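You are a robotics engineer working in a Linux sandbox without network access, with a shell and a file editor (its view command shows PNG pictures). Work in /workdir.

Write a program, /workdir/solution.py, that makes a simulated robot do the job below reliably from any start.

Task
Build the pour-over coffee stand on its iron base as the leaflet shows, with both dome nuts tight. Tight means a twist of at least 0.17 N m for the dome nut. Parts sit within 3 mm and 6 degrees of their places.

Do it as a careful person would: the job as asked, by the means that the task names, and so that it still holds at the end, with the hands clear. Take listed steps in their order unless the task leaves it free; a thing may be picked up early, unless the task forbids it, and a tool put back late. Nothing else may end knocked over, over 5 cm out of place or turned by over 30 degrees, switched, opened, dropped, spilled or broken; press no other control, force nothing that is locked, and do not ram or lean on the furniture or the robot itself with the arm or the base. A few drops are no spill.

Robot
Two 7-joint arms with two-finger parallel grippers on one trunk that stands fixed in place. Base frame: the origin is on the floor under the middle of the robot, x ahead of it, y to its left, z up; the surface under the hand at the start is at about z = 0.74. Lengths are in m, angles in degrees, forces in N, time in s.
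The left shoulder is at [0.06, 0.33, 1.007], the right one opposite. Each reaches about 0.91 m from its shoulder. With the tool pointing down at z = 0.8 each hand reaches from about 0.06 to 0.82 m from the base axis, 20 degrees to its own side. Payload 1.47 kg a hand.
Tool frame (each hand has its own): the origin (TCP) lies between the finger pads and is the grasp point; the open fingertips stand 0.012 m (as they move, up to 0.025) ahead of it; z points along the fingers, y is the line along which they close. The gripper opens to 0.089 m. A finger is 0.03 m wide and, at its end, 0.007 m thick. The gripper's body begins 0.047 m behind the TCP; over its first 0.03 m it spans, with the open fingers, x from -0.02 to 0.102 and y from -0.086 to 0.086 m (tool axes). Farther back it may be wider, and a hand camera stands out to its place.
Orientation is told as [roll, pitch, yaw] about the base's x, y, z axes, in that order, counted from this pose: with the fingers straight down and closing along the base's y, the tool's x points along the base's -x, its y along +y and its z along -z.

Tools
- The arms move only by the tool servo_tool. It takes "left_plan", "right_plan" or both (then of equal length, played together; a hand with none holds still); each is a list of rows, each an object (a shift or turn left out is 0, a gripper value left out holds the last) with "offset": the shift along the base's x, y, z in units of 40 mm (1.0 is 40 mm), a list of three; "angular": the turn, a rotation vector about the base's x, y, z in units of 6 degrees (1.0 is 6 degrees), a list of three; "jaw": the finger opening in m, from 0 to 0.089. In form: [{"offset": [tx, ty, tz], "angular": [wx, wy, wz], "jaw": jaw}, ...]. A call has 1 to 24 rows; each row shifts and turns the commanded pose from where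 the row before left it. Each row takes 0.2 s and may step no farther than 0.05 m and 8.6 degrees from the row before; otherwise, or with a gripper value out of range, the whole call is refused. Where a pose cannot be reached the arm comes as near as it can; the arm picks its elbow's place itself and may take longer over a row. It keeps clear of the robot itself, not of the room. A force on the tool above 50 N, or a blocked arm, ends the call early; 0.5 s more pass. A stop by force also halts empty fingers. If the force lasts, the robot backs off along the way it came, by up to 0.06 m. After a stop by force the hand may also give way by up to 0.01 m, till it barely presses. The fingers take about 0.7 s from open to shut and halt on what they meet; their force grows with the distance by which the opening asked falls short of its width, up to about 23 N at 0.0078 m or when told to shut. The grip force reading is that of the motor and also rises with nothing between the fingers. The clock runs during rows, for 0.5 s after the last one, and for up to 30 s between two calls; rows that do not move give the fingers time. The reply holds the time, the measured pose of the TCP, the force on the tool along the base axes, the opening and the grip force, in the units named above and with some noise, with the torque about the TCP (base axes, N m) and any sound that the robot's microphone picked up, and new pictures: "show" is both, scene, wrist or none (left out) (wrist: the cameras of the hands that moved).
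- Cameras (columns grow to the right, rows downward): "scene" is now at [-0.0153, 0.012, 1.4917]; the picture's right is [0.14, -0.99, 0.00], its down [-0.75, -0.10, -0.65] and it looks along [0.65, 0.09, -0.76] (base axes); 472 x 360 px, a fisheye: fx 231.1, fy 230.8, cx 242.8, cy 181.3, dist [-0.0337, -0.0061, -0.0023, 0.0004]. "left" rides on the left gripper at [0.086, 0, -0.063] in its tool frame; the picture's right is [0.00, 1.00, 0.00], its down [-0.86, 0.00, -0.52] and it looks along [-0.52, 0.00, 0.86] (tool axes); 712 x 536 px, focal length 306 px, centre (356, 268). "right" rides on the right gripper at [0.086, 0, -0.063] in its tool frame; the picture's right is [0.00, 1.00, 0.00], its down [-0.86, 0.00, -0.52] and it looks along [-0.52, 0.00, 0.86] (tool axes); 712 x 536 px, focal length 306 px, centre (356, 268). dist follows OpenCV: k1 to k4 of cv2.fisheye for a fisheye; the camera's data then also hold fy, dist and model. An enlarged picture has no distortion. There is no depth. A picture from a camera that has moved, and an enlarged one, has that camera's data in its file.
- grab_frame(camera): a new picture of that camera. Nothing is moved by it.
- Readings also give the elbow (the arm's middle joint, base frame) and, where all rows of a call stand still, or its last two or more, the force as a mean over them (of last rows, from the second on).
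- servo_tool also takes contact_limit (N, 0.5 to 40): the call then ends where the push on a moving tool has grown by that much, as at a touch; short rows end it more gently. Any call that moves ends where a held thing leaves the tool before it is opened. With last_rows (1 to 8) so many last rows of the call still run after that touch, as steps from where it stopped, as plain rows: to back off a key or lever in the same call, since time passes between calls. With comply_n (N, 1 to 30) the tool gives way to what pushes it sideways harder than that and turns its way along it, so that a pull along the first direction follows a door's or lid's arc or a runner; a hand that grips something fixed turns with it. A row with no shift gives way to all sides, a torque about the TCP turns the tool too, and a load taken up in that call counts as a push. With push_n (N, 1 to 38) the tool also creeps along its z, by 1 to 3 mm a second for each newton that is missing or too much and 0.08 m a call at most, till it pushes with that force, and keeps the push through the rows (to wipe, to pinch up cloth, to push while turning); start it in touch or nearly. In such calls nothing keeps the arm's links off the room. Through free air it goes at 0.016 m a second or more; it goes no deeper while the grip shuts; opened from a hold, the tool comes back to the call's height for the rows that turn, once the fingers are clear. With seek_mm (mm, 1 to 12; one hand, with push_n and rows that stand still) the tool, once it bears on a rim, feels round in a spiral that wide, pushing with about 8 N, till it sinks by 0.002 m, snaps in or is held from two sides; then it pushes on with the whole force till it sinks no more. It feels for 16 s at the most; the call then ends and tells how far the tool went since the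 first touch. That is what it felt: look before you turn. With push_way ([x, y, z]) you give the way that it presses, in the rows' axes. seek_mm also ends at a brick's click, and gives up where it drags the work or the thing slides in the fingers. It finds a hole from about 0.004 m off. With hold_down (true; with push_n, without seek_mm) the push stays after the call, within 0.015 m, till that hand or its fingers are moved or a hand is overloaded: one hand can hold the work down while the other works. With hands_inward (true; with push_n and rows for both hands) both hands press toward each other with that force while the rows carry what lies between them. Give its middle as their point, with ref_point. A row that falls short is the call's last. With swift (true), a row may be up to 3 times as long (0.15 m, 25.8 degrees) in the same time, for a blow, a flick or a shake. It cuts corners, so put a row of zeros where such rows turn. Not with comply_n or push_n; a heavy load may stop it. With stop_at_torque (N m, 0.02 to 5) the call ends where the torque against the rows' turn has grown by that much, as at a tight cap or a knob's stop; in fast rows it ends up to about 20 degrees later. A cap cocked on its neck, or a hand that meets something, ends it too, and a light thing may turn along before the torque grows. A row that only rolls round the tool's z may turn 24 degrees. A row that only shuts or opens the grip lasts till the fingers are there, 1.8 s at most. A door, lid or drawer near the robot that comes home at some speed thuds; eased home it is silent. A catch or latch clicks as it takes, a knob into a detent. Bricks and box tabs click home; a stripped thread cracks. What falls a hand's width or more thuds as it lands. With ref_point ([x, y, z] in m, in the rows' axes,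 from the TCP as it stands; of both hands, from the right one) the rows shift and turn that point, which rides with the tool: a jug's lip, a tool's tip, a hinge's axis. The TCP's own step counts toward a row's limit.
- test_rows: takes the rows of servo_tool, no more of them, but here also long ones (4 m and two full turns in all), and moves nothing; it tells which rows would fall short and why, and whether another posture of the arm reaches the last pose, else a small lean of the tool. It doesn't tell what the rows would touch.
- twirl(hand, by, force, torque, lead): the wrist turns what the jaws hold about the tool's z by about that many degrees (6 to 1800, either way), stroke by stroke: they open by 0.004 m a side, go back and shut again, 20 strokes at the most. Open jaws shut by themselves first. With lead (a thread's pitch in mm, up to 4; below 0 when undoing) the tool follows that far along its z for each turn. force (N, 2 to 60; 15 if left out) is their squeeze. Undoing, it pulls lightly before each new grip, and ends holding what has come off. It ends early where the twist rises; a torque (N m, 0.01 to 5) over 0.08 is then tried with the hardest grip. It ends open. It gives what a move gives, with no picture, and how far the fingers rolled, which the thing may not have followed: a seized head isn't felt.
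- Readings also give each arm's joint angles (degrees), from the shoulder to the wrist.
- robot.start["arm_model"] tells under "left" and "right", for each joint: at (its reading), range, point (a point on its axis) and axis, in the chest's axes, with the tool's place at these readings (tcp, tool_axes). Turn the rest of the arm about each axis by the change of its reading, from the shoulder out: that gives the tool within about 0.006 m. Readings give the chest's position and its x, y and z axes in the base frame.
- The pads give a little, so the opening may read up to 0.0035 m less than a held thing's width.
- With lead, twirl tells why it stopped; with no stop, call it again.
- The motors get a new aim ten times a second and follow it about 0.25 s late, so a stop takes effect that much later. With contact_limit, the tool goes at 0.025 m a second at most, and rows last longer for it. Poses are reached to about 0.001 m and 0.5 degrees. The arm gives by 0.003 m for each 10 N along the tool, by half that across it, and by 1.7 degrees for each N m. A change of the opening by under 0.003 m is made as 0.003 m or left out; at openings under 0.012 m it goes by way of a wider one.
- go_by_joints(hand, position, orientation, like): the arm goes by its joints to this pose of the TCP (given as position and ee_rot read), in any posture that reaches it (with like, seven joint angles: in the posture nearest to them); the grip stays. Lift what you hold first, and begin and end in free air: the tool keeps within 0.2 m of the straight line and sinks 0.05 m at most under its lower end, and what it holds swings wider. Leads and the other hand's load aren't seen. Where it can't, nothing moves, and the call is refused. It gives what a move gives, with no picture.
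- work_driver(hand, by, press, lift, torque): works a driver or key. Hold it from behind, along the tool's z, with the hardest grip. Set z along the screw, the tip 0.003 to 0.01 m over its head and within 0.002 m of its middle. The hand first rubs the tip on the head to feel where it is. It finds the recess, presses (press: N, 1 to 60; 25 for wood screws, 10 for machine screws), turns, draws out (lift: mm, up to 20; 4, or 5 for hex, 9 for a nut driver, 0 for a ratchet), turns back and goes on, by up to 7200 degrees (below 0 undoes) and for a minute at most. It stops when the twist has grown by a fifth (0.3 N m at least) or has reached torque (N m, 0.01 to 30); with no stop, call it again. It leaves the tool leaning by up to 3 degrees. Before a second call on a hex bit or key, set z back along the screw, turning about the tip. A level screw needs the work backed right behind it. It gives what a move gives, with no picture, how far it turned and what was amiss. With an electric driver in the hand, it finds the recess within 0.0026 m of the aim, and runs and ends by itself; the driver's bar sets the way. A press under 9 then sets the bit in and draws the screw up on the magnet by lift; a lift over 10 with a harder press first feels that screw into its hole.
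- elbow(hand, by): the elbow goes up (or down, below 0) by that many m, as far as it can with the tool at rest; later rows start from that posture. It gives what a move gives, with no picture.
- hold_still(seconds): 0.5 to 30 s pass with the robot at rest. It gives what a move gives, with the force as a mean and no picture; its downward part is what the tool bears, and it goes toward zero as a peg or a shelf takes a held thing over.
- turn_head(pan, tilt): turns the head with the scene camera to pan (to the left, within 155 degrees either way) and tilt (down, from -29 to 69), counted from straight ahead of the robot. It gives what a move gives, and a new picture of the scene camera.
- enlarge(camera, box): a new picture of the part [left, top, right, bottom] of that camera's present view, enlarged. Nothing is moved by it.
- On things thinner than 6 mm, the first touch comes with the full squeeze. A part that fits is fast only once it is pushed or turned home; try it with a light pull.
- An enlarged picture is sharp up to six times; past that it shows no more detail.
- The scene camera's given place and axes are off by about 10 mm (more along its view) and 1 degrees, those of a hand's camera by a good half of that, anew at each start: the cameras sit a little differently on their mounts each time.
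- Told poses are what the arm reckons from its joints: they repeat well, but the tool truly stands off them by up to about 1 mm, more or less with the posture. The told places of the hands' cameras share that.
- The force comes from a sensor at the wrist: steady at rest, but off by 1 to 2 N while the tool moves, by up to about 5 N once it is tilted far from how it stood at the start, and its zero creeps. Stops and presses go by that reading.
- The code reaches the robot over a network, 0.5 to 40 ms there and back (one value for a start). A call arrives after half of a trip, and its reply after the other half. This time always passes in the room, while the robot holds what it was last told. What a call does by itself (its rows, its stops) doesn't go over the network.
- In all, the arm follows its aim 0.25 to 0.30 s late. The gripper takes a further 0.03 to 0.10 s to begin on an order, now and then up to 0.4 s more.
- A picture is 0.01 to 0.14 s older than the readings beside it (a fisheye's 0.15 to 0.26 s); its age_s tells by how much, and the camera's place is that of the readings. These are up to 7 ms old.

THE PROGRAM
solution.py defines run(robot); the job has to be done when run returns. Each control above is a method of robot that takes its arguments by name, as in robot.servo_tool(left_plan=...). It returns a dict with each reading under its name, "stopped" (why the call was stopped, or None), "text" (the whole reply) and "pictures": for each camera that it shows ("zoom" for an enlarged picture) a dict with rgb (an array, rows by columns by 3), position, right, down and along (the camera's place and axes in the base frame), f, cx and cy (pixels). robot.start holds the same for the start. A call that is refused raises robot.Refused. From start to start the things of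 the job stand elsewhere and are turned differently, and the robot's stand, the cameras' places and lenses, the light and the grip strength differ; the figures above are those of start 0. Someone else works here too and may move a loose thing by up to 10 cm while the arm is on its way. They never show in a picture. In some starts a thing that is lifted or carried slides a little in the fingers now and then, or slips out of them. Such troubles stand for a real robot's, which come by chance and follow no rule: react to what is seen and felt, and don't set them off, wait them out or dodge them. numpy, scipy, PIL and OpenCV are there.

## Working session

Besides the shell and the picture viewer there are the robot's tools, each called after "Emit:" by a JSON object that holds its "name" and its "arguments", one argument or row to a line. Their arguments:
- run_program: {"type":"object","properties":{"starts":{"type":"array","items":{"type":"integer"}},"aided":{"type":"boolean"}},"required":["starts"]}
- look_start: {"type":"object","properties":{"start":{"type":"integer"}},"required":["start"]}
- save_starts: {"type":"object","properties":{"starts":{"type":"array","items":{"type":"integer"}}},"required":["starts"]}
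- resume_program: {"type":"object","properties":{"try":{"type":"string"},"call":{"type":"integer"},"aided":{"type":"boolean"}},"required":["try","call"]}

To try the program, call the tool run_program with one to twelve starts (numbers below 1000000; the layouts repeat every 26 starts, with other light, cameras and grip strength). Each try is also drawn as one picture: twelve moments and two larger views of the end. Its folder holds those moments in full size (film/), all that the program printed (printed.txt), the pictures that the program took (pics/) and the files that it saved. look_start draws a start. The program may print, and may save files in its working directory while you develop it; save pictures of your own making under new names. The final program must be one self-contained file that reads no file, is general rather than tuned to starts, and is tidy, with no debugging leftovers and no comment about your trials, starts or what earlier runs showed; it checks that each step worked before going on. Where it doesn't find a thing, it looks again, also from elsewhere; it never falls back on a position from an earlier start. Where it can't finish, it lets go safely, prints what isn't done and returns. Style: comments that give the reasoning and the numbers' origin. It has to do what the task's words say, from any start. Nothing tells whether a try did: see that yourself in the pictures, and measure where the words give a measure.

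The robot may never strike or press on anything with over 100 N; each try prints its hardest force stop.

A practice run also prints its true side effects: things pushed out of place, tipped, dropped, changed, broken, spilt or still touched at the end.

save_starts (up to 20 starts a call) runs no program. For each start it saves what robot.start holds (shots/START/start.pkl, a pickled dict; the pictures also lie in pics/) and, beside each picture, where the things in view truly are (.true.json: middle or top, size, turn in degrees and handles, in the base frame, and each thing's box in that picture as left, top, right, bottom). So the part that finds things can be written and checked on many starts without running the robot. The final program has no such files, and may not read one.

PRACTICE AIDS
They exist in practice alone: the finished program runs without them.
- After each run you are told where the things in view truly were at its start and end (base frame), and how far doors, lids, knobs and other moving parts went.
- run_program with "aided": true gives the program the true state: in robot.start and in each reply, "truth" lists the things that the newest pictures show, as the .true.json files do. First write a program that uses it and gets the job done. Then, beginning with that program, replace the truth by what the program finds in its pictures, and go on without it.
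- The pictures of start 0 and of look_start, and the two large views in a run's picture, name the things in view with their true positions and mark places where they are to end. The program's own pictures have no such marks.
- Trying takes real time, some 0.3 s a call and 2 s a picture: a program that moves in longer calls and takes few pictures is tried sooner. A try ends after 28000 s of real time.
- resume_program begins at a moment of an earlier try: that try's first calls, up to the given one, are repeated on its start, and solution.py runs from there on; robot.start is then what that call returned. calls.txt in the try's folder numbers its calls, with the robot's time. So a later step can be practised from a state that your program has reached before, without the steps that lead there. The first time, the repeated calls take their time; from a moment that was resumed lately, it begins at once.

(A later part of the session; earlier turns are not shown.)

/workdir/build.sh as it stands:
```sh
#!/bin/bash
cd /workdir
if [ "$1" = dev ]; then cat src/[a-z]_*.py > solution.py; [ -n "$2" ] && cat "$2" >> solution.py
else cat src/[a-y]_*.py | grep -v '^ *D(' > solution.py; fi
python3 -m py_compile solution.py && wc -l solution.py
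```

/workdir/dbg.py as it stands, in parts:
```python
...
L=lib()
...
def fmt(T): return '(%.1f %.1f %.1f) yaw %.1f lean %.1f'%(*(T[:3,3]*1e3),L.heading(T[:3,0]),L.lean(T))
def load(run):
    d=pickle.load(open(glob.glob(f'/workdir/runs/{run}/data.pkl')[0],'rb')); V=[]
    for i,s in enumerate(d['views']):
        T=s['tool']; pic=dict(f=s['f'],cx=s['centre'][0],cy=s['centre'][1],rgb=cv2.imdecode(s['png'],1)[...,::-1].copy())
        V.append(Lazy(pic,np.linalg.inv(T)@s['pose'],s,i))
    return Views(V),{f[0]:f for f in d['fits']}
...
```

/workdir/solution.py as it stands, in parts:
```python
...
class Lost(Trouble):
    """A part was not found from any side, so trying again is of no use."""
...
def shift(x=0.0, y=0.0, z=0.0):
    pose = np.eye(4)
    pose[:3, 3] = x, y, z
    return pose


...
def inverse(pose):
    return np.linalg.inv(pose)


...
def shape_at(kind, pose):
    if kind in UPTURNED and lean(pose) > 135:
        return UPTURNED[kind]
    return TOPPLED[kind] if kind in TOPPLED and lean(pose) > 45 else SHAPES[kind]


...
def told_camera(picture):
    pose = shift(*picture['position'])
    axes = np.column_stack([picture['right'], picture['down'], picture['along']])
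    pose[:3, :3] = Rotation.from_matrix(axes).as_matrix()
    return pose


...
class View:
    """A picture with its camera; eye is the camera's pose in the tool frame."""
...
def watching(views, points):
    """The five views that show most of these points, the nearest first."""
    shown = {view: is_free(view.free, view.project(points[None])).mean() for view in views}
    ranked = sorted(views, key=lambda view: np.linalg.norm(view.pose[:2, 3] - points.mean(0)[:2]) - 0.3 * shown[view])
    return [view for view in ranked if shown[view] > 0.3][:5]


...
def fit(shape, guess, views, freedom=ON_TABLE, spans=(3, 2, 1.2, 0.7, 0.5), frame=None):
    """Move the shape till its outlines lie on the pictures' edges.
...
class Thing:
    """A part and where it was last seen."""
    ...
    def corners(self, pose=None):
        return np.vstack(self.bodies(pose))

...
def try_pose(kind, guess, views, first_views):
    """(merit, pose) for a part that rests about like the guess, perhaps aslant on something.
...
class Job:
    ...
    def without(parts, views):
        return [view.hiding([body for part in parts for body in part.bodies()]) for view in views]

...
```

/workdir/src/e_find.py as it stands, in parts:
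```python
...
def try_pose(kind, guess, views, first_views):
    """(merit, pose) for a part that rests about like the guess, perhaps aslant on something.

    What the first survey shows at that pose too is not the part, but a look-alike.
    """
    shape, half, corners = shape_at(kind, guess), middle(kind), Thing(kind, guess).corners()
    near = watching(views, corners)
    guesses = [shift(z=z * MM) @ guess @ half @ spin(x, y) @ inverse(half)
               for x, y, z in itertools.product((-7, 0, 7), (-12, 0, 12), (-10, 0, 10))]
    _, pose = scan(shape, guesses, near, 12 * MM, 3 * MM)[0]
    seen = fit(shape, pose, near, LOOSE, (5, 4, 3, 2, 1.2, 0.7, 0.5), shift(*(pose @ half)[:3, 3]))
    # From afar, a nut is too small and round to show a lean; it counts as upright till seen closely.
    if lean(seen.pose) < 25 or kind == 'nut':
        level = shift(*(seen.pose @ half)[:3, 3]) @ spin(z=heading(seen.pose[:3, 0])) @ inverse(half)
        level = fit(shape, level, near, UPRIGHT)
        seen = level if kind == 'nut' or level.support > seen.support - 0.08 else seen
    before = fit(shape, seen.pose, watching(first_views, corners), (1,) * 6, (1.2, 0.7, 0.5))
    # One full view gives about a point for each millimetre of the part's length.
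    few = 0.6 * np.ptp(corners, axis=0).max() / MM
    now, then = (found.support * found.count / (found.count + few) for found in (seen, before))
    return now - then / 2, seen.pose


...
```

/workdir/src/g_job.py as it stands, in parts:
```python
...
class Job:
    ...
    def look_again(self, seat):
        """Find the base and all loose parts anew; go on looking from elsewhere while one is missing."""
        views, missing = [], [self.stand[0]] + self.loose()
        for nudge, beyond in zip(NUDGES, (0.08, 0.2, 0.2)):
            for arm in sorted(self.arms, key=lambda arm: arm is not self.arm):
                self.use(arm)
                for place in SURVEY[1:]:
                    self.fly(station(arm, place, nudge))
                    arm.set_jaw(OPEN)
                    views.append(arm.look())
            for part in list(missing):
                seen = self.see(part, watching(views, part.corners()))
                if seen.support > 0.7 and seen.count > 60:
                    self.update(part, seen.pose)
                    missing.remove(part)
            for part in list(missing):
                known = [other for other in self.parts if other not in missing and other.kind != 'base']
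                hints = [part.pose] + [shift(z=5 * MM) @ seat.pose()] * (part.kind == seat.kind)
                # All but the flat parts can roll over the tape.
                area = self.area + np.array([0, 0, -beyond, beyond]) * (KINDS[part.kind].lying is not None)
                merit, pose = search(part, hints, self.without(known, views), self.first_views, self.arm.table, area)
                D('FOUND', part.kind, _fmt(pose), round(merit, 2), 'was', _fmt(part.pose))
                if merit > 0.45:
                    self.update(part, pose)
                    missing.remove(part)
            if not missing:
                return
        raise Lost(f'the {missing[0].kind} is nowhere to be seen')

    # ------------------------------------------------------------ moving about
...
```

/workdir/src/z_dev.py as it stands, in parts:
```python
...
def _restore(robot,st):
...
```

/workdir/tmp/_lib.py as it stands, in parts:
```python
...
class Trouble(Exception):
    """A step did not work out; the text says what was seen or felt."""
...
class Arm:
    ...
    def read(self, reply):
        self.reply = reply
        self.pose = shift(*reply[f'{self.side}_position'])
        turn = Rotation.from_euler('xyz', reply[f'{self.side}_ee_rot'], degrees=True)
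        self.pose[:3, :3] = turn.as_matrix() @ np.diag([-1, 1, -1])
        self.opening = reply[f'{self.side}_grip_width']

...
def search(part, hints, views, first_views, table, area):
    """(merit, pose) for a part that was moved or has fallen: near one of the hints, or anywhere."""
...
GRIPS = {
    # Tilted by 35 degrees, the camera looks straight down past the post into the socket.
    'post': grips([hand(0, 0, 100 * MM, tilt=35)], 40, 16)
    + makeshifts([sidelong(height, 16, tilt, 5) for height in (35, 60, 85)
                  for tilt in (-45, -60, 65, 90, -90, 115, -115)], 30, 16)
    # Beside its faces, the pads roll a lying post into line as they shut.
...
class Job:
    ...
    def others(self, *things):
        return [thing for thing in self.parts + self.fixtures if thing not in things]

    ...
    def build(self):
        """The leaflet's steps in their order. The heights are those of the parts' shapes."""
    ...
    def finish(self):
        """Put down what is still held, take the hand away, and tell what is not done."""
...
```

```bash
cd /workdir && cat > tmp/la.py <<'EOF'
# offline: look-alike scores in the failed try 068_start492358
import sys; sys.path.insert(0,'/workdir')
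from dbg import *
import re,time
RUN='069_start492358'
V,F=load(RUN); d=pickle.load(open(f'runs/{RUN}/data.pkl','rb'))
st=[s for s in d['states'] if len(s['stand'])==4][0]
th=[L.Thing(k,np.array(p)) for k,p in st['things']]; parts=th[:st['np']]
st0=d['states'][0]; th0=[L.Thing(k,np.array(p)) for k,p in st0['things']][:st0['np']]
first=L.Job.without(th0[1:],V[0:14])
arms=dict(zip(('left','right'),st['arms']))
def view(fn):
    side=fn.split('_')[-1][:-4]; a=arms[side]; pic=json.load(open(fn[:-4]+'.json')); pic['rgb']=np.array(Image.open(fn).convert('RGB'))
    tool=L.told_camera(pic)@L.inverse(np.array(a['told_eye']))
    return L.View(pic,tool,np.array(a['eye']),0.0888,np.array(a['wood']))
files=[f for f in sorted(glob.glob('runs/068_start492358/pics/*.png')) if 203<=int(f.split('/')[-1][:3])<=358]
views=[view(f) for f in files]
table=arms['left']['table']
def scores(kind,guess,views):
    m,pose=L.try_pose(kind,guess,views,first); shape=L.shape_at(kind,pose); c=L.Thing(kind,pose).corners()
    a=L.fit(shape,pose,L.watching(views,c),(1,)*6,(1.2,0.7,0.5)); b=L.fit(shape,pose,L.watching(first,c),(1,)*6,(1.2,0.7,0.5))
    print(kind,fmt(pose),'merit %.2f now %.2f/%d then %.2f/%d'%(m,a.support,a.count,b.support,b.count))
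if __name__=='__main__':
    print(len(views),st['area'])
    for n in (12,24,36):
        scores('nut',L.shift(0.645,-0.378,table),views[:n])
        scores('nut',L.shift(0.477,-0.068,table),views[:n])
EOF
python3 tmp/la.py; sed -n 360,470p solution.py
```

```text
36 [0.26, 0.8330000000000005, -0.3269999999999999, 0.2340000000000006]
nut (644.5 -376.2 741.4) yaw 0.5 lean 0.0 merit 0.41 now 0.90/125 then 0.88/144
nut (491.4 -59.3 739.2) yaw 1.0 lean 0.0 merit 0.22 now 0.24/151 then 0.00/117
nut (644.7 -376.7 741.1) yaw -0.8 lean 0.0 merit 0.41 now 0.90/140 then 0.92/145
nut (476.8 -82.6 734.8) yaw 0.8 lean 0.0 merit 0.31 now 0.35/157 then 0.01/81
nut (644.6 -376.9 740.5) yaw -0.9 lean 0.0 merit 0.42 now 0.93/141 then 0.91/145
nut (474.8 -79.0 737.1) yaw -0.9 lean 0.0 merit 0.23 now 0.26/160 then 0.00/58

EDGE = 0.08  # the least cue step that counts as an edge: above the grain and the wood's pattern


def clearest(changes, cues):
    """For each point's row of colour changes: the step in the better of the point's two cues."""
    return np.maximum(*(changes @ np.float32(cues[:, k, :, None]) for k in (0, 1)))[..., 0]


def nearest_edges(view, line, span):
    """For each outline point: how many pixels out along its normal the best edge lies."""
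    steps = np.arange(-14, 15) / 12
    uv = view.project(line.points)[:, None] + line.normals[:, None] * (span[:, None] * steps)[..., None]
    colour = sample(view.colour, uv)
    change = (colour[:, :-4] - colour[:, 4:]) / colour.mean(1, keepdims=True)
    strength = clearest(change, line.cues)
    # The step is taken over a third of the span; a short span sees only part of a soft edge.
    strength *= np.maximum(1, 6 / span)[:, None]
    peak = np.zeros(strength.shape, bool)
    peak[:, 1:-1] = (strength[:, 1:-1] >= strength[:, :-2]) & (strength[:, 1:-1] > strength[:, 2:])
    merit = np.sqrt(np.maximum(strength, 0)) * peak * (1 - 0.5 * steps[2:-2] ** 2)
    k, n = np.clip(merit.argmax(1), 1, 23), np.arange(len(span))
    before, best, after = strength[n, k - 1], strength[n, k], strength[n, k + 1]
    fraction = 0.5 * (after - before) / np.maximum(2 * best - before - after, 1e-6)
    return (k - 12 + np.clip(fraction, -1, 1)) / 12 * span, peak[n, k] & (best > EDGE)


Fit = namedtuple('Fit', 'pose support count')

# How far (mm) along and by how much (degrees) about x, y and z a fit may leave its first guess.
ON_TABLE = (20, 20, 1, 0.01, 0.01, 10)
UPRIGHT = (20, 20, 20, 0.01, 0.01, 10)
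LOOSE = (20, 20, 20, 15, 15, 15)
NEAR = (20, 20, 2, 0.01, 0.01, 10)     # a thing that was seen before, and rests as it did then
KNOWN = (2, 2, 2, 0.01, 0.01, 3)       # and has not been moved: only the arms' own errors tell
IN_HAND = (10, 0.7, 10, 0.4, 10, 0.4)  # between flat pads, it slides along the tool's x and z and turns about y
IN_SEAT = (1, 1, 10, 3, 3, 3)


def fit(shape, guess, views, freedom=ON_TABLE, spans=(3, 2, 1.2, 0.7, 0.5), frame=None):
    """Move the shape till its outlines lie on the pictures' edges.

    Each round looks for edges within a span (mm) of the outlines and solves for the pose by
    reweighted least squares. The freedom counts in the frame, or else in the base's axes.
    support is the share of the visible points that end on an edge. Wood grain, shadows and
    neighbours lend a wrong pose about a third; a right one has a half at least, mostly over 0.7.
    """
    prior = np.diag(1 / (np.array(freedom) * np.repeat([MM, math.radians(1)], 3)) ** 2)
    frame = shift(*guess[:3, 3]) if frame is None else frame
    pose, riding, support, count = frame, inverse(frame) @ guess, 0.0, 0
    for span in spans:
        rows = []
        for view in views:
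            spacing = np.clip(2 * MM * view.scale(guess[:3, 3]), 2.5, 6)
            line = outline(shape, pose @ riding, view, view.free, spacing)
            if not len(line.points):
                continue
            scale = view.scale(line.points)
            reach = np.maximum(span * MM * scale, 2.0)
            offset, seen = nearest_edges(view, line, reach)
            # The normal's direction in space: moving a point along it moves its pixel outward.
            p = view.local(line.points)
            way = np.c_[line.normals, -(line.normals * p[:, :2]).sum(1) / p[:, 2]] * scale[:, None]
            way = way @ view.pose[:3, :3].T @ pose[:3, :3]
            lever = np.cross(apply(inverse(pose), line.points), way)
            # An edge is found to 0.7 pixels, and the shapes are true to 0.2 mm.
            rows.append((np.c_[way, lever], offset, seen, reach, np.hypot(0.7, 0.2 * MM * scale)))
        if not rows:
            return Fit(guess, 0.0, 0)
        slope, offset, seen, reach, noise = map(np.concatenate, zip(*rows))
        gone = inverse(frame) @ pose
        gone = np.r_[gone[:3, 3], Rotation.from_matrix(gone[:3, :3]).as_rotvec()]
        step = np.zeros(6)
        for width in (0.8, 0.5, 0.3, 0.2, 0.2):
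            miss = (offset - slope @ step) / np.maximum(width * reach, noise)
            # Neighbouring points share their errors, so ten of them count as one.
            weight = seen / (1 + miss ** 2) ** 2 / noise ** 2 / 10
            step = np.linalg.solve(slope.T * weight @ slope + prior,
                                   slope.T * weight @ offset - prior @ gone)
        pose = pose @ shift(*step[:3]) @ spin(*np.degrees(step[3:]))
        support, count = np.mean(seen & (abs(offset - slope @ step) < 1.5 * noise)), len(seen)
    return Fit(pose @ riding, float(support), count)


def scan(shape, guesses, views, radius, step, axes=np.eye(3)[:2]):
    """Slide each guess over a grid along two axes; give (score, pose), the best guess first."""
    line = np.arange(-radius, radius + step / 2, step)
    grid = np.array(list(itertools.product(line, line))) @ axes
    totals = np.zeros((len(guesses), 2, len(grid)))
    for view in views:
        gap = max(1.0, step * view.scale(guesses[0][:3, 3]))
        if gap > 40:  # the guess lies next to the lens or behind it
            continue
        image = np.log(cv2.GaussianBlur(view.colour, (0, 0), 0.4 * gap))
        everywhere = np.ones_like(view.free)
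        for total, guess in zip(totals, guesses):
            points, normals, cues = outline(shape, guess, view, everywhere, 3 * gap)
            if len(points):
                uv = view.project(points[:, None] + grid)
                out = gap * normals[:, None]
                edge = clearest(sample(image, uv - out) - sample(image, uv + out), cues)
                free = is_free(view.free, uv)
                total += (np.clip(edge / (5 * EDGE), -1, 1) * free).sum(0), 0.8 * free.sum(0) + 0.2 * len(uv)
    scores = totals[:, 0] / (totals[:, 1] + 12)  # a handful of points proves little
    best = [(s.max(), shift(*grid[s.argmax()]) @ guess) for s, guess in zip(scores, guesses)]
    return sorted(best, key=lambda pair: -pair[0])


CELL = 3 * MM  # about three pixels of a survey picture
```

```bash
cd /workdir && sed -n 958,1104p solution.py; grep -n "D(" src/e_*.py src/g_*.py | cut -c1-220; cat tmp/t9.py
```

```text
# ---------------------------------------------------------------- choosing grips and ways

def tips_at(height, width, yaw=0, tilt=0):
    """The tool pose that has the fingertips at this height (mm) when they shut on this width."""
    return hand(0, 0, height * MM, yaw, tilt) @ shift(z=-tip_ahead(width * MM))


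def sidelong(height, width, tilt, past):
    """A tool pose for a lying part, whose pads get only so far (mm) past its axis, short of the table."""
    corner = 16 * abs(math.cos(math.radians(tilt)))  # a finger's half width
    return shift(np.sign(tilt) * (past - corner) * MM) @ tips_at(height, width, tilt=tilt)


def tiptoe(height, width, yaw, tilt, past=9):
    """A tilted tool pose that has the pads' lower corners at this height, and the tips so far past the middle (mm)."""
    corner = 16 * abs(math.sin(math.radians(tilt)))
    return spin(z=yaw) @ shift(np.sign(tilt) * past * MM) @ tips_at(height + corner, width, tilt=tilt)


@dataclasses.dataclass(eq=False)
class Grip:
    tool: np.ndarray  # the tool's pose in the part's frame
    opening: float    # to come with
    width: float      # that is held
    flaw: float       # how much room it is worth to avoid this grip
    makeshift: bool   # serves only to move the part to a free spot


def grips(tools, opening, width, flaw=0):
    """Grips that can seat a part, the preferred one first; sizes in mm."""
    return [Grip(tool, opening * MM, width * MM, (flaw + rank / 2) * MM, False) for rank, tool in enumerate(tools)]


def makeshifts(tools, opening, width, flaw=1):
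    return [Grip(tool, opening * MM, width * MM, flaw * MM, True) for tool in tools]


# Frames on the cones' rims, with z up along the wall and y out through it.
DRIPPER_RIM = shift(0, 43 * MM, 66 * MM) @ spin(x=-20)
FILTER_RIM = shift(0, 44.5 * MM, 64.8 * MM) @ spin(x=-21)
# A part that lies is stood up by a grip at about 45 degrees to its axis, so that the hand is never
# level. Where that cannot be reached, a grip square to its axis lays it down elsewhere first.
GRIPS = {
    # Tilted by 35 degrees, the camera looks straight down past the post into the socket.
    'post': grips([hand(0, 0, 100 * MM, tilt=35)], 40, 16)
    + makeshifts([sidelong(height, 16, tilt, 5) for height in (35, 60, 85)
                  for tilt in (-45, -60, 65, 90, -90, 115, -115)], 30, 16)
    # Beside its faces, the pads roll a lying post into line as they shut.
    + makeshifts([spin(z=roll) @ sidelong(height, 16, tilt, 2) for height in (35, 60, 85)
                  for tilt in (90, -90) for roll in (18, -18)], 30, 16, flaw=3),
    # The tilt keeps the knuckles clear of the posts, between which the beaker goes.
    'beaker': grips([hand(0, 0, 75 * MM, tilt=tilt) for tilt in (15, 35, 45)], 82, 60)
    + makeshifts([hand(0, 0, 75 * MM, tilt=tilt) for tilt in (-45, -55, 60)]
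                 + [sidelong(46, 60, tilt, 18) for tilt in (90, -90)], 82, 60),
    # Across the ring, with the tips 4 mm under it. Off its rest, they stay 3 mm over the underside,
    # and close to the stand there is only room to pinch the ring's wall or, less firmly, its edge.
    'bridge': grips([tips_at(-4, 70, yaw, tilt) for yaw in (0, 20, -20) for tilt in (0, 12)], 84, 70)
    + grips([tips_at(3, 70, yaw) for yaw in (0, 20, -20, 42, -42)], 84, 70, flaw=5)
    + makeshifts([tiptoe(1.5, 70, yaw, tilt) for yaw in (25, -25, 50, -50) for tilt in (25, -25)], 80, 70, flaw=7)
    + makeshifts([spin(z=turn) @ shift(y=28 * MM) @ tips_at(3, 14, yaw)
                  for turn in (0, 30, -30) for yaw in (0, 180)], 26, 14, flaw=3),
    # In line with the tool, to be twirled; the tips stay 2.5 mm over the table and the bridge.
    'nut': grips([tips_at(2.5, 24)], 40, 24)
    + makeshifts([tips_at(6, 24, tilt=tilt) for tilt in (-15, 15)]
                 + [sidelong(6, 24, tilt, 10.5) for tilt in (55, 90, -90, 125)], 40, 24),
    # Both cones are wider than the jaws, so their walls are pinched. At 132 degrees, a dripper that
    # stands on its rim can be laid on its side with the camera clear of the table.
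    'dripper': grips([DRIPPER_RIM @ tips_at(-22, 0, yaw) for yaw in (0, 180)], 28, 4)
    + makeshifts([sidelong(21, 70, tilt, 14) for tilt in (90, -90, 115, -115, 132)], 89, 69),
    # The pinch is as deep as keeps the outer finger 2 mm off the dripper's rim. The mesh is too
    # slippery for a grip across the cone, so a filter that lies with its mouth away from the robot
    # is pinched aslant, from above.
    'filter': grips([FILTER_RIM @ tips_at(-12, 0, yaw) for yaw in (0, 180)], 24, 4)
    + makeshifts([FILTER_RIM @ tiptoe(-11, 0, yaw, tilt, 17) for yaw in (0, 180) for tilt in (62, -62)], 20, 4),
}
AMPLE = 10 * MM  # more room or reach than this makes a grip no better
BACK = shift(z=-25 * MM)  # the fingers come and go along their own line for this far
LIFT = shift(z=32 * MM)  # takes a post out of its 24 mm deep holder


def clearance(poses, points, things):
    """How near points that ride with the tool come to the things, over these tool poses."""
    return min(thing.gap(apply(pose, points)) for pose in poses for thing in things)


def best_turn(arm, kind, grip, pose, things):
    """(merit, turn about the part's axis) for the best way to use a grip on a part at the pose.

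    The merit is the tightest of the margins: to other things, of the reach, of the wrist's range,
    and to a hand so level that the arm comes near the table.
    """
    points, options = hand_points(grip.opening, grip.width), [(-1.0, 0)]
    for yaw in np.arange(0, 360, KINDS[kind].period or 15):
        tool = pose @ spin(z=yaw) @ grip.tool
        wrist = abs(wrap(heading(tool[:3, 0]) - arm.bearing(tool)))
        reach = min(arm.spare_reach(tool), arm.spare_reach(LIFT @ tool))
        # The wrist's range ends 180 degrees from the arm's bearing; past a lean of 70 the forearm is low.
        merit = min(reach / 2, np.interp(wrist, (100, 135, 165, 180), (10, 0, -2, -20)) * MM,
                    (70 - lean(tool @ FINGERS_DOWN)) * 0.5 * MM, AMPLE)
        if merit > -AMPLE and apply(tool, points)[:, 2].min() > arm.table - MM:
            merit = min(merit, clearance([tool, tool @ BACK, LIFT @ tool], points, things) - 2 * MM)
            options.append((merit - wrist * 0.01 * MM + min(reach, 0.1) / 100, yaw))
    return max(options)


Plan = namedtuple('Plan', 'merit arm grip pick_turn put_turn')


def holds(arms, kind, pose, things, seat=False):
    """For each arm and grip: the grip, with its merit and best turn at this pose."""
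    return {(arm, rank): (grip, *best_turn(arm, kind, grip, pose, things))
            for arm in arms for rank, grip in enumerate(GRIPS[kind]) if not (seat and grip.makeshift)}


def best_plan(at_start, at_end, failed):
    """The arm and grip that do best both where a part is and where it is to go.

    Each time that one of them has failed makes it count for less, so that others get their turn.
    """
    plans = []
    for (arm, rank), (grip, second, put_turn) in at_end.items():
        _, first, pick_turn = at_start[arm, rank]
        plans.append(Plan(min(first, second) + (first + second) / 10 - grip.flaw, arm, grip, pick_turn, put_turn))
    return max(plans, key=lambda plan: plan.merit - 2 * MM * failed[plan.arm, plan.grip])


def free_spots(arms, near, area, table, things):
    """A few poses on the bare table within reach of these arms, the roomiest and nearest first."""
    rated, spots = [], []
    for x, y in itertools.product(np.arange(TABLE_FRONT + 0.06, area[1], 0.02), np.arange(area[2], area[3], 0.02)):
        spot = shift(x, y, table)
        room = min(thing.gap(np.array([[x, y, table + 5 * MM], [x, y, table + 60 * MM]]), 0.09) for thing in things)
        reach = min(arm.spare_reach(spot @ hand(0, 0, 0.06)) for arm in arms)
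        rated.append((min(room, reach + 0.06, x - TABLE_FRONT) - 0.05 * apart(spot, near), spot))
    rated.sort(key=lambda pair: -pair[0])
    for merit, spot in rated:
        if not spots or (merit > 0.7 * rated[0][0] and all(apart(spot, other) > 0.05 for other in spots)):
            spots.append(spot)
    return spots[:5]


def way_across(arm, goal, points, things):
    """The level part of the way to the goal: as low as leaves 12 mm to everything in between."""
    for height in np.arange(max(arm.aim[2, 3], goal[2, 3]), 1.2, 0.01):
        start, end = (shift(z=height - pose[2, 3]) @ pose for pose in (arm.aim, goal))
        count = 2 + int(apart(start, end) / 0.02 + np.linalg.norm(turn_between(start, end)) / 15)
        poses = [arm.leaned(pose) for pose in [start] + arm.line(end, count, start)]
src/e_find.py:222:    D('WOOD', arm.side, arm.wood.round())
src/g_job.py:106:                D('FOUND', part.kind, _fmt(pose), round(merit, 2), 'was', _fmt(part.pose))
src/g_job.py:171:        D('  SEE', thing.kind, 'kept %.2f' % kept.support, np.round((kept.pose - thing.pose)[:3, 3] * 1e3, 1), 'slid %.2f' % slid.support, np.round((slid.pose - thing.pose)[:3, 3] * 1e3, 1), slid.count)
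src/g_job.py:222:        D('  GRIP', np.round((inverse(tool) @ seen.pose @ inverse(self.in_hand))[:3, 3] * 1e3, 1), np.round(turn_between(self.in_hand, inverse(tool) @ seen.pose), 1))
src/g_job.py:246:        D('  SITS', part.kind, round(seen.support, 2), seen.count, _fmt(off))
src/g_job.py:270:            D('  TUMBLED', round(seen.support, 2), _fmt(seen.pose))
src/g_job.py:332:        D('  dip', round((height - depth) * 1e3, 1))
src/g_job.py:372:                D('  left', started, touched, round(still_to_go() * 1e3, 2), np.round((arm.pose - goal(0))[:2, 3] * 1e3, 2))
src/g_job.py:464:            D('PLAN', seat.kind, plan.arm.side, round(plan.merit * 1e3, 1), 'grip', [g is plan.grip for g in GRIPS[seat.kind]].index(True), plan.pick_turn, plan.put_turn, _fmt(part.pose), 'relay ' + _fmt
src/g_job.py:520:                D('TROUBLE', trouble)
# offline planner test on the true layouts
import sys,pickle,time; sys.path.insert(0,'.')
from dbg import *
MM=1e-3
class R:
    def __init__(s,n): s.Refused=KeyError; s.start=pickle.load(open(f'shots/{n}/start.pkl','rb'))
L.D=lambda *a:out.append(' '.join(map(str,a)))
L._fmt=lambda T:'(%.0f %.0f)'%tuple(T[:2,3]*1e3)
def mk(n):
    job=L.Job(R(n)); tr=truth(n); order=list(L.KINDS)
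    job.parts=[L.Thing(k,T) for k,T in sorted(tr,key=lambda t:order.index(t[0]))]; base=job.parts[0]; job.stand=[base]
    a,b=[p.pose[:3,3] for p in job.of_kind('post')]; table=.74
    sh=[t for c in('scene','left','right') for t in json.load(open(f'shots/{n}/pics/000_{c}.true.json'))['things'] if t['name']=='mill crank']
    dy=sh[0]['centre'][1]+0.391 if sh else 0
    job.area=(0.26,0.83,-0.226+dy,0.333+dy); _,back,low,high=job.area
    job.fixtures=[L.Thing('holder',L.shift(*(a+b)[:2]/2,table)@L.spin(z=L.heading(a-b))),L.Thing('rest',L.shift(z=-.014)@job.of_kind('bridge')[0].pose),L.Thing('leaflet',L.shift(back,0,table)),L.Thing('neighbour',L.shift(.6,low,table)@L.spin(z=-90)),L.Thing('neighbour',L.shift(.6,high,table)@L.spin(z=90))]
    def take(part,plan,wary): job.arm=plan.arm; job.p=part
    def set_aside(spot,plan): job.p.pose=spot
    def fit_part(seat):
        try: part,plan=job.fetch(seat,False)
        except L.Trouble as t: out.append('TROUBLE %s'%t); part=[p for p in job.loose() if p.kind==seat.kind][0]
        part.pose=seat.pose(); job.stand.append(part)
        if seat.kind=='filter': raise StopIteration
        return part
    job.take,job.set_aside,job.fit_part=take,set_aside,fit_part
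    return job
if __name__=='__main__':
  for n in map(int,sys.argv[1:]):
    out=[]; t=time.time(); job=mk(n)
    try: job.build()
    except StopIteration: pass
    print(n,'%.0fs'%(time.time()-t),' | '.join(' '.join(o.split()[1:4]+['g'+o.split()[5]]+(['RELAY'] if 'relay' in o else [])).replace('left','L').replace('right','R') for o in out))
```

```bash
cd /workdir && cat > tmp/then.py <<'EOF'
# 'then'/'now' of the accepted finds in earlier logs
import re,glob,numpy as np
rows=[]
for f in sorted(glob.glob('runs/*/log.txt')):
    log=open(f).read().split('\n')
    for i,l in enumerate(log):
        if l.startswith('FOUND'):
            try: m=float(l.split(' was')[0].split()[-1])
            except: continue
            if m<=0.45: continue
            p=np.array([float(x) for x in re.search(r'\((.*?)\)',l).group(1).split()])
            prev=[x for x in log[max(0,i-8):i] if 'try_pose' in x]
            if not prev: continue
            g=[re.search(r'sup ([\d.]+) n (\d+)',x).groups() for x in prev[-3:]]
            rows.append((float(g[-1][0])*int(g[-1][1])/(int(g[-1][1])+30),f.split('/')[1],l[:70],g))
rows.sort(reverse=True); print(len(rows))
for r in rows[:14]: print('%.2f'%r[0],*r[1:])
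EOF
python3 tmp/then.py
```

```text
222
0.19 031_start10 FOUND filter (710.8 -167.7 758.6) yaw -25.6 lean 69.3 0.71 was (749.4  [('0.28', '1158'), ('0.85', '907'), ('0.21', '314')]
0.14 040_start5 FOUND filter (591.9 -317.5 759.7) yaw -80.5 lean 68.5 0.64 was (583.8  [('0.20', '899'), ('0.77', '754'), ('0.15', '853')]
0.13 020_start4 FOUND beaker (715.2 154.6 765.8) yaw 38.2 lean 75.4 0.6 was (708.5 161 [('0.10', '886'), ('0.45', '987'), ('0.13', '886')]
0.13 021_start29 FOUND bridge (592.5 -14.7 748.7) yaw -99.7 lean 16.3 0.77 was (515.1 - [('0.94', '789'), ('0.81', '797'), ('0.13', '807')]
0.12 030_start2 FOUND filter (675.1 -174.4 758.9) yaw 34.3 lean 69.6 0.8 was (673.3 -1 [('0.29', '1012'), ('0.90', '933'), ('0.15', '140')]
0.12 033_start6 FOUND filter (689.7 -285.2 802.0) yaw 4.3 lean 179.7 0.81 was (660.9 - [('0.24', '761'), ('0.93', '798'), ('0.13', '569')]
0.12 020_start4 FOUND beaker (708.1 161.7 777.4) yaw 52.9 lean 82.9 0.6 was (724.4 270 [('0.07', '945'), ('0.48', '975'), ('0.12', '955')]
0.12 020_start4 FOUND beaker (708.4 162.2 776.5) yaw 78.6 lean 82.2 0.61 was (708.4 16 [('0.07', '957'), ('0.48', '967'), ('0.12', '953')]
0.11 021_start35 FOUND post (657.7 58.5 753.4) yaw -4.2 lean 0.0 0.66 was (773.9 220.8  [('0.86', '409'), ('0.86', '409'), ('0.12', '539')]
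0.11 040_start5 FOUND filter (584.1 -310.7 759.7) yaw -78.0 lean 68.6 0.66 was (575.6  [('0.26', '954'), ('0.76', '745'), ('0.11', '844')]
0.11 021_start33 FOUND post (709.6 -13.1 769.7) yaw -160.8 lean 89.5 0.8 was (763.3 -43 [('0.07', '676'), ('0.79', '629'), ('0.11', '688')]
0.11 040_start24 FOUND filter (665.2 -187.2 739.6) yaw -1.3 lean 0.0 0.75 was (692.5 -1 [('0.83', '1283'), ('0.83', '1283'), ('0.11', '663')]
0.10 033_start6 FOUND filter (672.0 -4.6 873.7) yaw -71.2 lean 9.8 0.49 was (669.3 -1. [('0.64', '292'), ('0.56', '254'), ('0.10', '1620')]
0.10 021_start26 FOUND filter (733.0 -234.4 758.2) yaw -172.7 lean 69.2 0.75 was (788.5 [('0.30', '1024'), ('0.84', '919'), ('0.10', '1015')]
```

```bash
cd /workdir && cp -r src src_bak_v8 && python3 - <<'EOF'
p='src/e_find.py'; s=open(p).read()
old='''    return now - then / 2, seen.pose
'''
new='''    # The edges of other things lend a true find up to a third of its support; a look-alike has it all.
    return (now - then / 2) * (then < 0.6 * now), seen.pose
'''
assert s.count(old)==1; open(p,'w').write(s.replace(old,new))
p='src/g_job.py'; s=open(p).read()
old='''        raise Lost(f'the {missing[0].kind} is nowhere to be seen')
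'''
new='''        # A part that is not needed yet may lie under another one; it is looked for again in its turn.
        for part in missing:
            if part.kind in ('base', seat.kind):
                raise Lost(f'the {part.kind} is nowhere to be seen')
'''
assert s.count(old)==1; open(p,'w').write(s.replace(old,new))
EOF
python3 tmp/la.py; sed -n 1,38p solution.py; cat runs/068_start492358/pics/193_right.json; sed -n 300,345p runs/069_start492358/log.txt | cut -c1-200
```

```text
36 [0.26, 0.8330000000000005, -0.3269999999999999, 0.2340000000000006]
nut (644.5 -376.2 741.4) yaw 0.5 lean 0.0 merit 0.00 now 0.90/125 then 0.88/144
nut (491.4 -59.3 739.2) yaw 1.0 lean 0.0 merit 0.22 now 0.24/151 then 0.00/117
nut (644.7 -376.7 741.1) yaw -0.8 lean 0.0 merit 0.00 now 0.90/140 then 0.92/145
nut (476.8 -82.6 734.8) yaw 0.8 lean 0.0 merit 0.31 now 0.35/157 then 0.01/81
nut (644.6 -376.9 740.5) yaw -0.9 lean 0.0 merit 0.00 now 0.93/141 then 0.91/145
nut (474.8 -79.0 737.1) yaw -0.9 lean 0.0 merit 0.23 now 0.26/160 then 0.00/58
"""Build the pour-over coffee stand: posts, beaker, bridge, dome nuts, dripper, filter.

The parts are found by fitting their outlines to the hand cameras' pictures. A held part is
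measured again in the hand, by the camera that also sees its seat, so that the errors of camera
and arm cancel and a part that slid in the fingers is still set down right. Each step is checked
by feel and in a picture; after a mishap the parts are searched for anew and the step is redone.
Lengths are in m and angles in degrees. A pose is a 4 x 4 matrix in the base frame.
"""
import copy
import dataclasses
import functools
import itertools
import math
from collections import Counter, namedtuple

import cv2
import numpy as np
from scipy import ndimage
from scipy.optimize import least_squares
from scipy.spatial import ConvexHull
from scipy.spatial.transform import Rotation

MM = 0.001


class Trouble(Exception):
    """A step did not work out; the text says what was seen or felt."""


class Askew(Trouble):
    """A part is not as it should be, but it was seen clearly and need not be searched for."""


class Lost(Trouble):
    """A part was not found from any side, so trying again is of no use."""


# ---------------------------------------------------------------- poses
{"position": [0.5785, -0.0161, 0.8466], "right": [0.9407, -0.3392, 0.0005], "down": [-0.3207, -0.8889, 0.3274], "along": [-0.1106, -0.3081, -0.945], "f": 306.2, "cx": 356.0, "cy": 268.0, "age_s": 0.024}PLAN bridge right 8.1 grip 5 0 0 (557.0 -81.0 753.9) yaw 90.4 lean 0.0 
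153 t198 L swing<fly  [319.4, 620.2, 1050.3] F [0.1, 0.3, -0.1] T [-0.04, 0.02, 0.0] jaw 88.8/0 q [-45, -17, -2, 121, 0, 76, -2]  
154 t199 L settle<swing  [320.2, 620.1, 1050.6] F [0.1, 0.4, -0.2] T [-0.05, 0.02, 0.0] jaw 88.8/0 q [-45, -17, -2, 121, 0, 76, -2]  
  SWUNG [0.2 0.1 0.6]
155 t201 R swing<fly  [553.3, -88.1, 1020.1] F [0.1, 0.4, 0.2] T [-0.02, 0.0, 0.01] jaw 88.8/0 q [29, 7, -7, 101, 10, 63, -52]  
156 t202 R settle<swing  [553.9, -89.7, 1020.3] F [0.0, -0.1, 0.3] T [0.02, 0.0, -0.01] jaw 88.8/0 q [29, 7, -7, 101, 11, 63, -52]  
  SWUNG [-0.1 -0.2  0.3]
  fit#75 expect/see dripper v[37] sup 0.97 n 189 moved [ 0.1  0.3 -0. ] (519.8 -274.5 739.6) yaw 0.1 lean 0.0
  fit#76 expect/see dripper v[37] sup 0.98 n 189 moved [0.1 0.4 0.2] (519.8 -274.4 739.8) yaw 0.0 lean 0.0
  SEE dripper kept 0.97 [ 0.1  0.3 -0. ] slid 0.98 [0.1 0.4 0.2] 189
  fit#77 expect/see filter v[37] sup 0.99 n 149 moved [ 0.2  0.3 -0. ] (719.7 -260.7 739.9) yaw 0.1 lean 0.0
  fit#78 expect/see filter v[37] sup 0.99 n 149 moved [ 0.1 -0.5  0.1] (719.6 -260.5 740.0) yaw 0.5 lean 0.0
  SEE filter kept 0.99 [ 0.2  0.3 -0. ] slid 0.99 [0.1 0.5 0.1] 149
  fit#79 expect/see bridge v[37] sup 0.91 n 153 moved [-0.3  0.4  0.2] (556.7 -80.7 754.3) yaw 90.3 lean 0.0
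  fit#80 expect/see bridge v[37] sup 0.92 n 153 moved [0.7 0.4 0.2] (556.7 -80.6 754.3) yaw 90.3 lean 0.0
  SEE bridge kept 0.91 [-0.3  0.4  0.2] slid 0.92 [-0.3  0.4  0.2] 153
  fit#81 expect/see nut v[37] sup 0.00 n 0 moved [0. 0. 0.] (738.7 192.7 740.2) yaw 0.5 lean 0.0
  fit#82 expect/see nut v[37] sup 0.00 n 0 moved [0. 0. 0.] (734.7 188.7 740.2) yaw 0.5 lean 0.0
  SEE nut kept 0.00 [0. 0. 0.] slid 0.00 [-4. -4.  0.] 0
  fit#83 expect/see nut v[37] sup 1.00 n 28 moved [ 0.1 -0.  -0.1] (477.8 -68.1 740.3) yaw 0.4 lean 0.0
  fit#84 expect/see nut v[37] sup 1.00 n 28 moved [ 0.1 -0.1 -0. ] (477.8 -68.1 740.3) yaw 0.4 lean 0.0
  SEE nut kept 1.00 [ 0.1 -0.  -0.1] slid 1.00 [ 0.1 -0.1 -0. ] 28
158 t204 R take<fetch  [553.9, -89.4, 798.7] F [0.1, 0.0, 0.1] T [-0.01, 0.0, 0.0] jaw 84.2/0 q [29, 24, -5, 117, 21, 31, -63]  
  GONE 2 [-0.1  0.1  0.2] 
  fit#85 locate/see bridge v[38, 39] sup 0.94 n 423 moved [-0.5 -0.2 -0.7] (556.6 -81.2 753.4) yaw 90.4 lean 0.0
  fit#86 locate/see bridge v[38, 39] sup 0.95 n 423 moved [-0.4 -0.2 -0.7] (556.6 -81.2 753.4) yaw 90.4 lean 0.0
  SEE bridge kept 0.94 [-0.5 -0.2 -0.7] slid 0.95 [-0.4 -0.2 -0.7] 423
161 t205 R take<fetch  [553.8, -89.5, 797.9] F [0.0, 0.0, 0.2] T [-0.02, 0.0, -0.01] jaw 84.2/0 q [29, 24, -5, 117, 21, 31, -63]  
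  GONE 0 [0.3 0.2 0.1] 
162 t206 R feel<take {'contact_limit': 5} [553.6, -89.4, 791.9] F [0.2, -0.1, 0.1] T [0.01, 0.02, -0.01] jaw 84.2/0 q [29, 25, -5, 117, 21, 30, -63]  
163 t208 R feel<take {'contact_limit': 5} [554.8, -85.0, 767.1] F [0.0, 0.1, 0.2] T [-0.02, -0.01, -0.01] jaw 84.2/0 q [28, 28, -4, 116, 22, 27, -64]  
  fit#87 take/see bridge v[40] sup 0.97 n 160 moved [-0.1 -0.1  0.1] (556.5 -81.3 753.5) yaw 90.4 lean 0.0
  fit#88 take/see bridge v[40] sup 0.97 n 160 moved [-0.1 -0.1  0.2] (556.4 -81.3 753.5) yaw 90.4 lean 0.0
  SEE bridge kept 0.97 [-0.1 -0.1  0.1] slid 0.97 [-0.1 -0.1  0.2] 160
165 t210 R set_jaw<take  [554.8, -85.0, 767.3] F [-0.1, -0.1, 0.2] T [0.0, -0.04, -0.01] jaw 69.6/28 q [28, 28, -4, 117, 22, 27, -64]  
166 t211 R travel<put  [554.4, -84.8, 799.3] F [0.0, -0.1, -2.7] T [0.01, -0.01, -0.01] jaw 69.6/28 q [29, 24, -5, 117, 20, 31, -62]  
  GONE 2 [-0.9  0.  -0.2] 
167 t213 R travel<put  [554.7, -85.2, 944.5] F [0.0, 0.0, -2.5] T [-0.01, -0.01, -0.01] jaw 69.6/28 q [30, 11, -7, 109, 12, 51, -54]  
  GONE 0 [-0.6 -0.4  0.6] 
168 t215 R travel<put  [640.1, -50.7, 943.4] F [0.0, 0.1, -2.7] T [-0.04, 0.0, -0.01] jaw 69.6/27 q [30, 28, -9, 85, 15, 58, -51]  
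  GONE 0 [-0.6 -0.3 -0.5] 
169 t216 R travel<put  [640.2, -50.7, 913.5] F [-0.1, 0.0, -2.6] T [-0.02, -0.02, -0.01] jaw 69.6/27 q [29, 30, -8, 88, 15, 54, -52]  
  GONE 2 [-0.5 -0.3 -0.4] 
  fit#89 put/measure_grip bridge v[41] sup 0.98 n 130 moved [-0.4  0.  -1.3] (641.8 -46.9 898.3) yaw 84.5 lean 0.6
  GRIP [-0.4 -0.5  1.3] [ 0.  -0.1  2.7]
  fit#90 locate/see base v[41] sup 0.99 n 161 moved [-0.8 -0.4  0.4] (666.8 -48.3 739.4) yaw 87.0 lean 0.0
```

```bash
cd /workdir && python3 - <<'EOF'
import pickle
d=pickle.load(open('runs/069_start492358/data.pkl','rb'))
st=[s for s in d['states'] if len(s['stand'])==4][0]; st['call']=167
open('tmp/_res.py','w').write(f'''_ST={st!r}
def dev(robot):
    job=_restore(robot,_ST)
    d=pickle.load(open('/workdir/runs/069_start492358/data.pkl','rb')); V=[]
    for s in d['views'][:14]:
        pic=dict(f=s['f'],cx=s['centre'][0],cy=s['centre'][1],rgb=cv2.imdecode(s['png'],1)[...,::-1].copy())
        V.append(View(pic,s['tool'],np.linalg.inv(s['tool'])@s['pose'],s['opening'],s['wood']))
    s0=d['states'][0]; th0=[Thing(k,np.array(p)) for k,p in s0['things']][1:s0['np']]
    job.first_views=Job.without(th0,V); del d
    right=job.arms[1]
    for thing in job.others(): thing.pose=shift(z=right.table-job.arm.table)@thing.pose
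    job.arm=right; right.aim=right.pose; job.arms[0].aim=job.arms[0].pose; job.grip=GRIPS['bridge'][5]
    bring=job.bring
    def once(seat,wary):
        job.bring=bring; raise Trouble('a part slipped out of the right hand')
    job.bring=once
    job.build(); job.finish()
''')
EOF
./build.sh dev tmp/_res.py
```

```text
1781 solution.py
```

Emit:
{"name": "resume_program", "arguments": {
  "try": "068_start492358",
  "call": 167,
  "aided": true
}}

```text
start 492358: the program ran to its end; ended at 1010 s after 386 calls; force stops 0; side effects: none; picture: runs/070_start492358/film.png
truly, at the start (base frame, m): iron stand base middle [0.667, -0.048, 0.759], turned -93.0 degrees; walnut post middle [0.783, 0.0, 0.814], turned -94.0 degrees; walnut post middle [0.779, -0.06, 0.814], turned -94.0 degrees; glass beaker middle [0.699, 0.118, 0.786], turned 117.0 degrees; brass bridge middle [0.557, -0.081, 0.758], turned -90.0 degrees; teal dripper middle [0.519, -0.275, 0.773], turned 106.0 degrees; mesh filter middle [0.719, -0.261, 0.772], turned 143.0 degrees; dome nut middle [0.477, -0.068, 0.75], turned -88.0 degrees; dome nut middle [0.739, 0.192, 0.75], turned -111.0 degrees; bridge rest middle [0.557, -0.081, 0.747], turned -90.0 degrees; red tape gun middle [0.569, 0.354, 0.769], turned 10.0 degrees; crank grip middle [0.565, -0.388, 0.758], turned -90.0 degrees; crank nut middle [0.645, -0.378, 0.749], turned -90.0 degrees; crank spacer middle [0.645, -0.435, 0.744], turned -90.0 degrees; mill crank middle [0.565, -0.491, 0.751], turned -90.0 degrees
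truly, at the end (base frame, m): iron stand base middle [0.667, -0.048, 0.759], turned -93.0 degrees; walnut post middle [0.671, 0.028, 0.82], turned -95.0 degrees; walnut post middle [0.663, -0.124, 0.82], turned -94.0 degrees; glass beaker middle [0.667, -0.049, 0.8], turned 101.0 degrees; brass bridge middle [0.666, -0.048, 0.87], turned -93.0 degrees; teal dripper middle [0.666, -0.048, 0.895], turned 148.0 degrees; mesh filter middle [0.667, -0.048, 0.91], turned 141.0 degrees; dome nut middle [0.663, -0.124, 0.884], turned -100.0 degrees; dome nut middle [0.67, 0.028, 0.884], turned -107.0 degrees; brown carton back bottom flap middle [0.436, 0.57, 0.751], turned to 0.0 degrees (shut 90.0, open 0.0); brown carton front bottom flap middle [0.436, 0.71, 0.742], turned to 0.0 degrees (shut 90.0, open 0.0); brown carton left bottom flap middle [0.44, 0.74, 0.748], turned to 0.0 degrees (shut 90.0, open 0.0); brown carton back wall middle [0.525, 0.57, 0.751], turned to 178.0 degrees (shut 90.0, open 0.0); brown carton left wall middle [0.525, 0.74, 0.748], turned to 2.0 degrees (shut 90.0, open 0.0); ring burr middle [0.56, -0.728, 0.75], turned -90.0 degrees; mill crank middle [0.565, -0.491, 0.751], turned -90.0 degrees
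truly, parts that move: brown carton right top flap turns from 90 (shut) to 0 (open) degrees: -0 at the start, -0 to -0 on the way, -0 at the end; brown carton right wall turns from 90 (shut) to 0 (open) degrees: 2 at the start, 2 to 2 on the way, 2 at the end; brown carton back bottom flap turns from 90 (shut) to 0 (open) degrees: 0 at the start, 0 to 0 on the way, 0 at the end; brown carton right bottom flap turns from 90 (shut) to 0 (open) degrees: -0 at the start, -0 to -0 on the way, -0 at the end; brown carton front bottom flap turns from 90 (shut) to 0 (open) degrees: 0 at the start, 0 to 0 on the way, 0 at the end; brown carton left bottom flap turns from 90 (shut) to 0 (open) degrees: 0 at the start, 0 to 0 on the way, 0 at the end; brown carton back wall turns from 90 (shut) to 0 (open) degrees: 178 at the start, 178 to 178 on the way, 178 at the end; brown carton left wall turns from 90 (shut) to 0 (open) degrees: 2 at the start, 2 to 2 on the way, 2 at the end
Fitting the bridge: a part slipped out of the right hand.
Fitting the nut: the nut is not where it was.
The stand is built.
```

```bash
cd /workdir && ./build.sh && cp solution.py final_v9.py; grep -E "^(FOUND|PLAN|TROUBLE|STEP|real|  SITS)" runs/070_start492358/log.txt | cut -c1-170; grep -n "^FOUND\|try_pose" runs/070_start492358/log.txt | head -0; diff final_v8.py final_v9.py
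```

```text
1669 solution.py
STEP 4 bridge call 167 real 133
TROUBLE a part slipped out of the right hand
FOUND bridge (477.1 -77.9 739.6) yaw 91.3 lean 0.0 0.86 was (557.0 -81.0 753.9) yaw 90.4 lean 0.0
FOUND nut (335.2 337.2 743.9) yaw -1.3 lean 0.0 0.19 was (477.7 -68.1 740.2) yaw 0.4 lean 0.0
FOUND nut (431.3 313.1 759.0) yaw 0.1 lean 0.0 0.0 was (477.7 -68.1 740.3) yaw 0.4 lean 0.0
FOUND nut (374.5 -337.6 739.9) yaw -0.6 lean 0.0 0.0 was (477.7 -68.1 740.2) yaw 0.4 lean 0.0
PLAN bridge right 6.7 grip 6 0 0 (477.1 -77.9 739.6) yaw 91.3 lean 0.0 
  SITS bridge 0.97 431 (0.7 0.1 0.4) yaw 0.0 lean 0.6
STEP 5 nut call 349 real 290
PLAN nut right 9.6 grip 0 30 285 (477.7 -68.1 740.3) yaw 0.4 lean 0.0 
TROUBLE the nut is not where it was
FOUND nut (478.4 -90.5 740.3) yaw 29.7 lean 0.0 0.88 was (477.7 -68.1 740.2) yaw 30.4 lean 0.0
PLAN nut right 9.7 grip 0 0 285 (478.4 -90.5 740.3) yaw 29.7 lean 0.0 
  SITS nut 0.82 128 (-0.6 -0.2 0.8) yaw 0.1 lean 1.2
STEP 6 nut call 444 real 515
PLAN nut left 9.5 grip 0 300 240 (738.4 192.9 740.3) yaw 0.4 lean 0.0 
  SITS nut 0.84 128 (0.1 -0.1 0.1) yaw 0.1 lean 0.6
STEP 7 dripper call 482 real 737
PLAN dripper right 12.7 grip 0 15 330 (519.7 -274.6 739.6) yaw 0.5 lean 0.0 
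  SITS dripper 0.82 1486 (-1.3 0.2 -0.3) yaw -0.2 lean 0.1
STEP 8 filter call 517 real 779
PLAN filter right 12.2 grip 1 165 105 (719.6 -260.9 740.0) yaw -0.1 lean 0.0 
  SITS filter 0.97 1114 (-0.4 -0.3 -1.0) yaw 0.4 lean 0.2
real 690 cpu 37 MB 443
868c868,869
<     return now - then / 2, seen.pose
---
>     # The edges of other things lend a true find up to a third of its support; a look-alike has it all.
>     return (now - then / 2) * (then < 0.6 * now), seen.pose
1219c1220,1223
<         raise Lost(f'the {missing[0].kind} is nowhere to be seen')
---
>         # A part that is not needed yet may lie under another one; it is looked for again in its turn.
>         for part in missing:
>             if part.kind in ('base', seat.kind):
>                 raise Lost(f'the {part.kind} is nowhere to be seen')
```

```bash
cd /workdir && cmp solution.py final_v9.py && python3 -c "
done=[428226, 438919, 449612, 460279, 470972, 481665,492358, 503025, 513718, 524411, 535104, 545771]
print(sorted(n%26 for n in done))
need=[l for l in range(26) if l not in {n%26 for n in done}|{556464%26,567157%26}]
print([556464,567157]+[578006+10010*i+(l-(578006+10010*i))%26 for i,l in enumerate(need)])"
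```

```text
[1, 3, 5, 6, 8, 10, 13, 15, 17, 20, 22, 24]
[556464, 567157, 578006, 588018, 598030, 608043, 618055, 628067, 638080, 648092, 658104, 668117, 678129, 688141]
```

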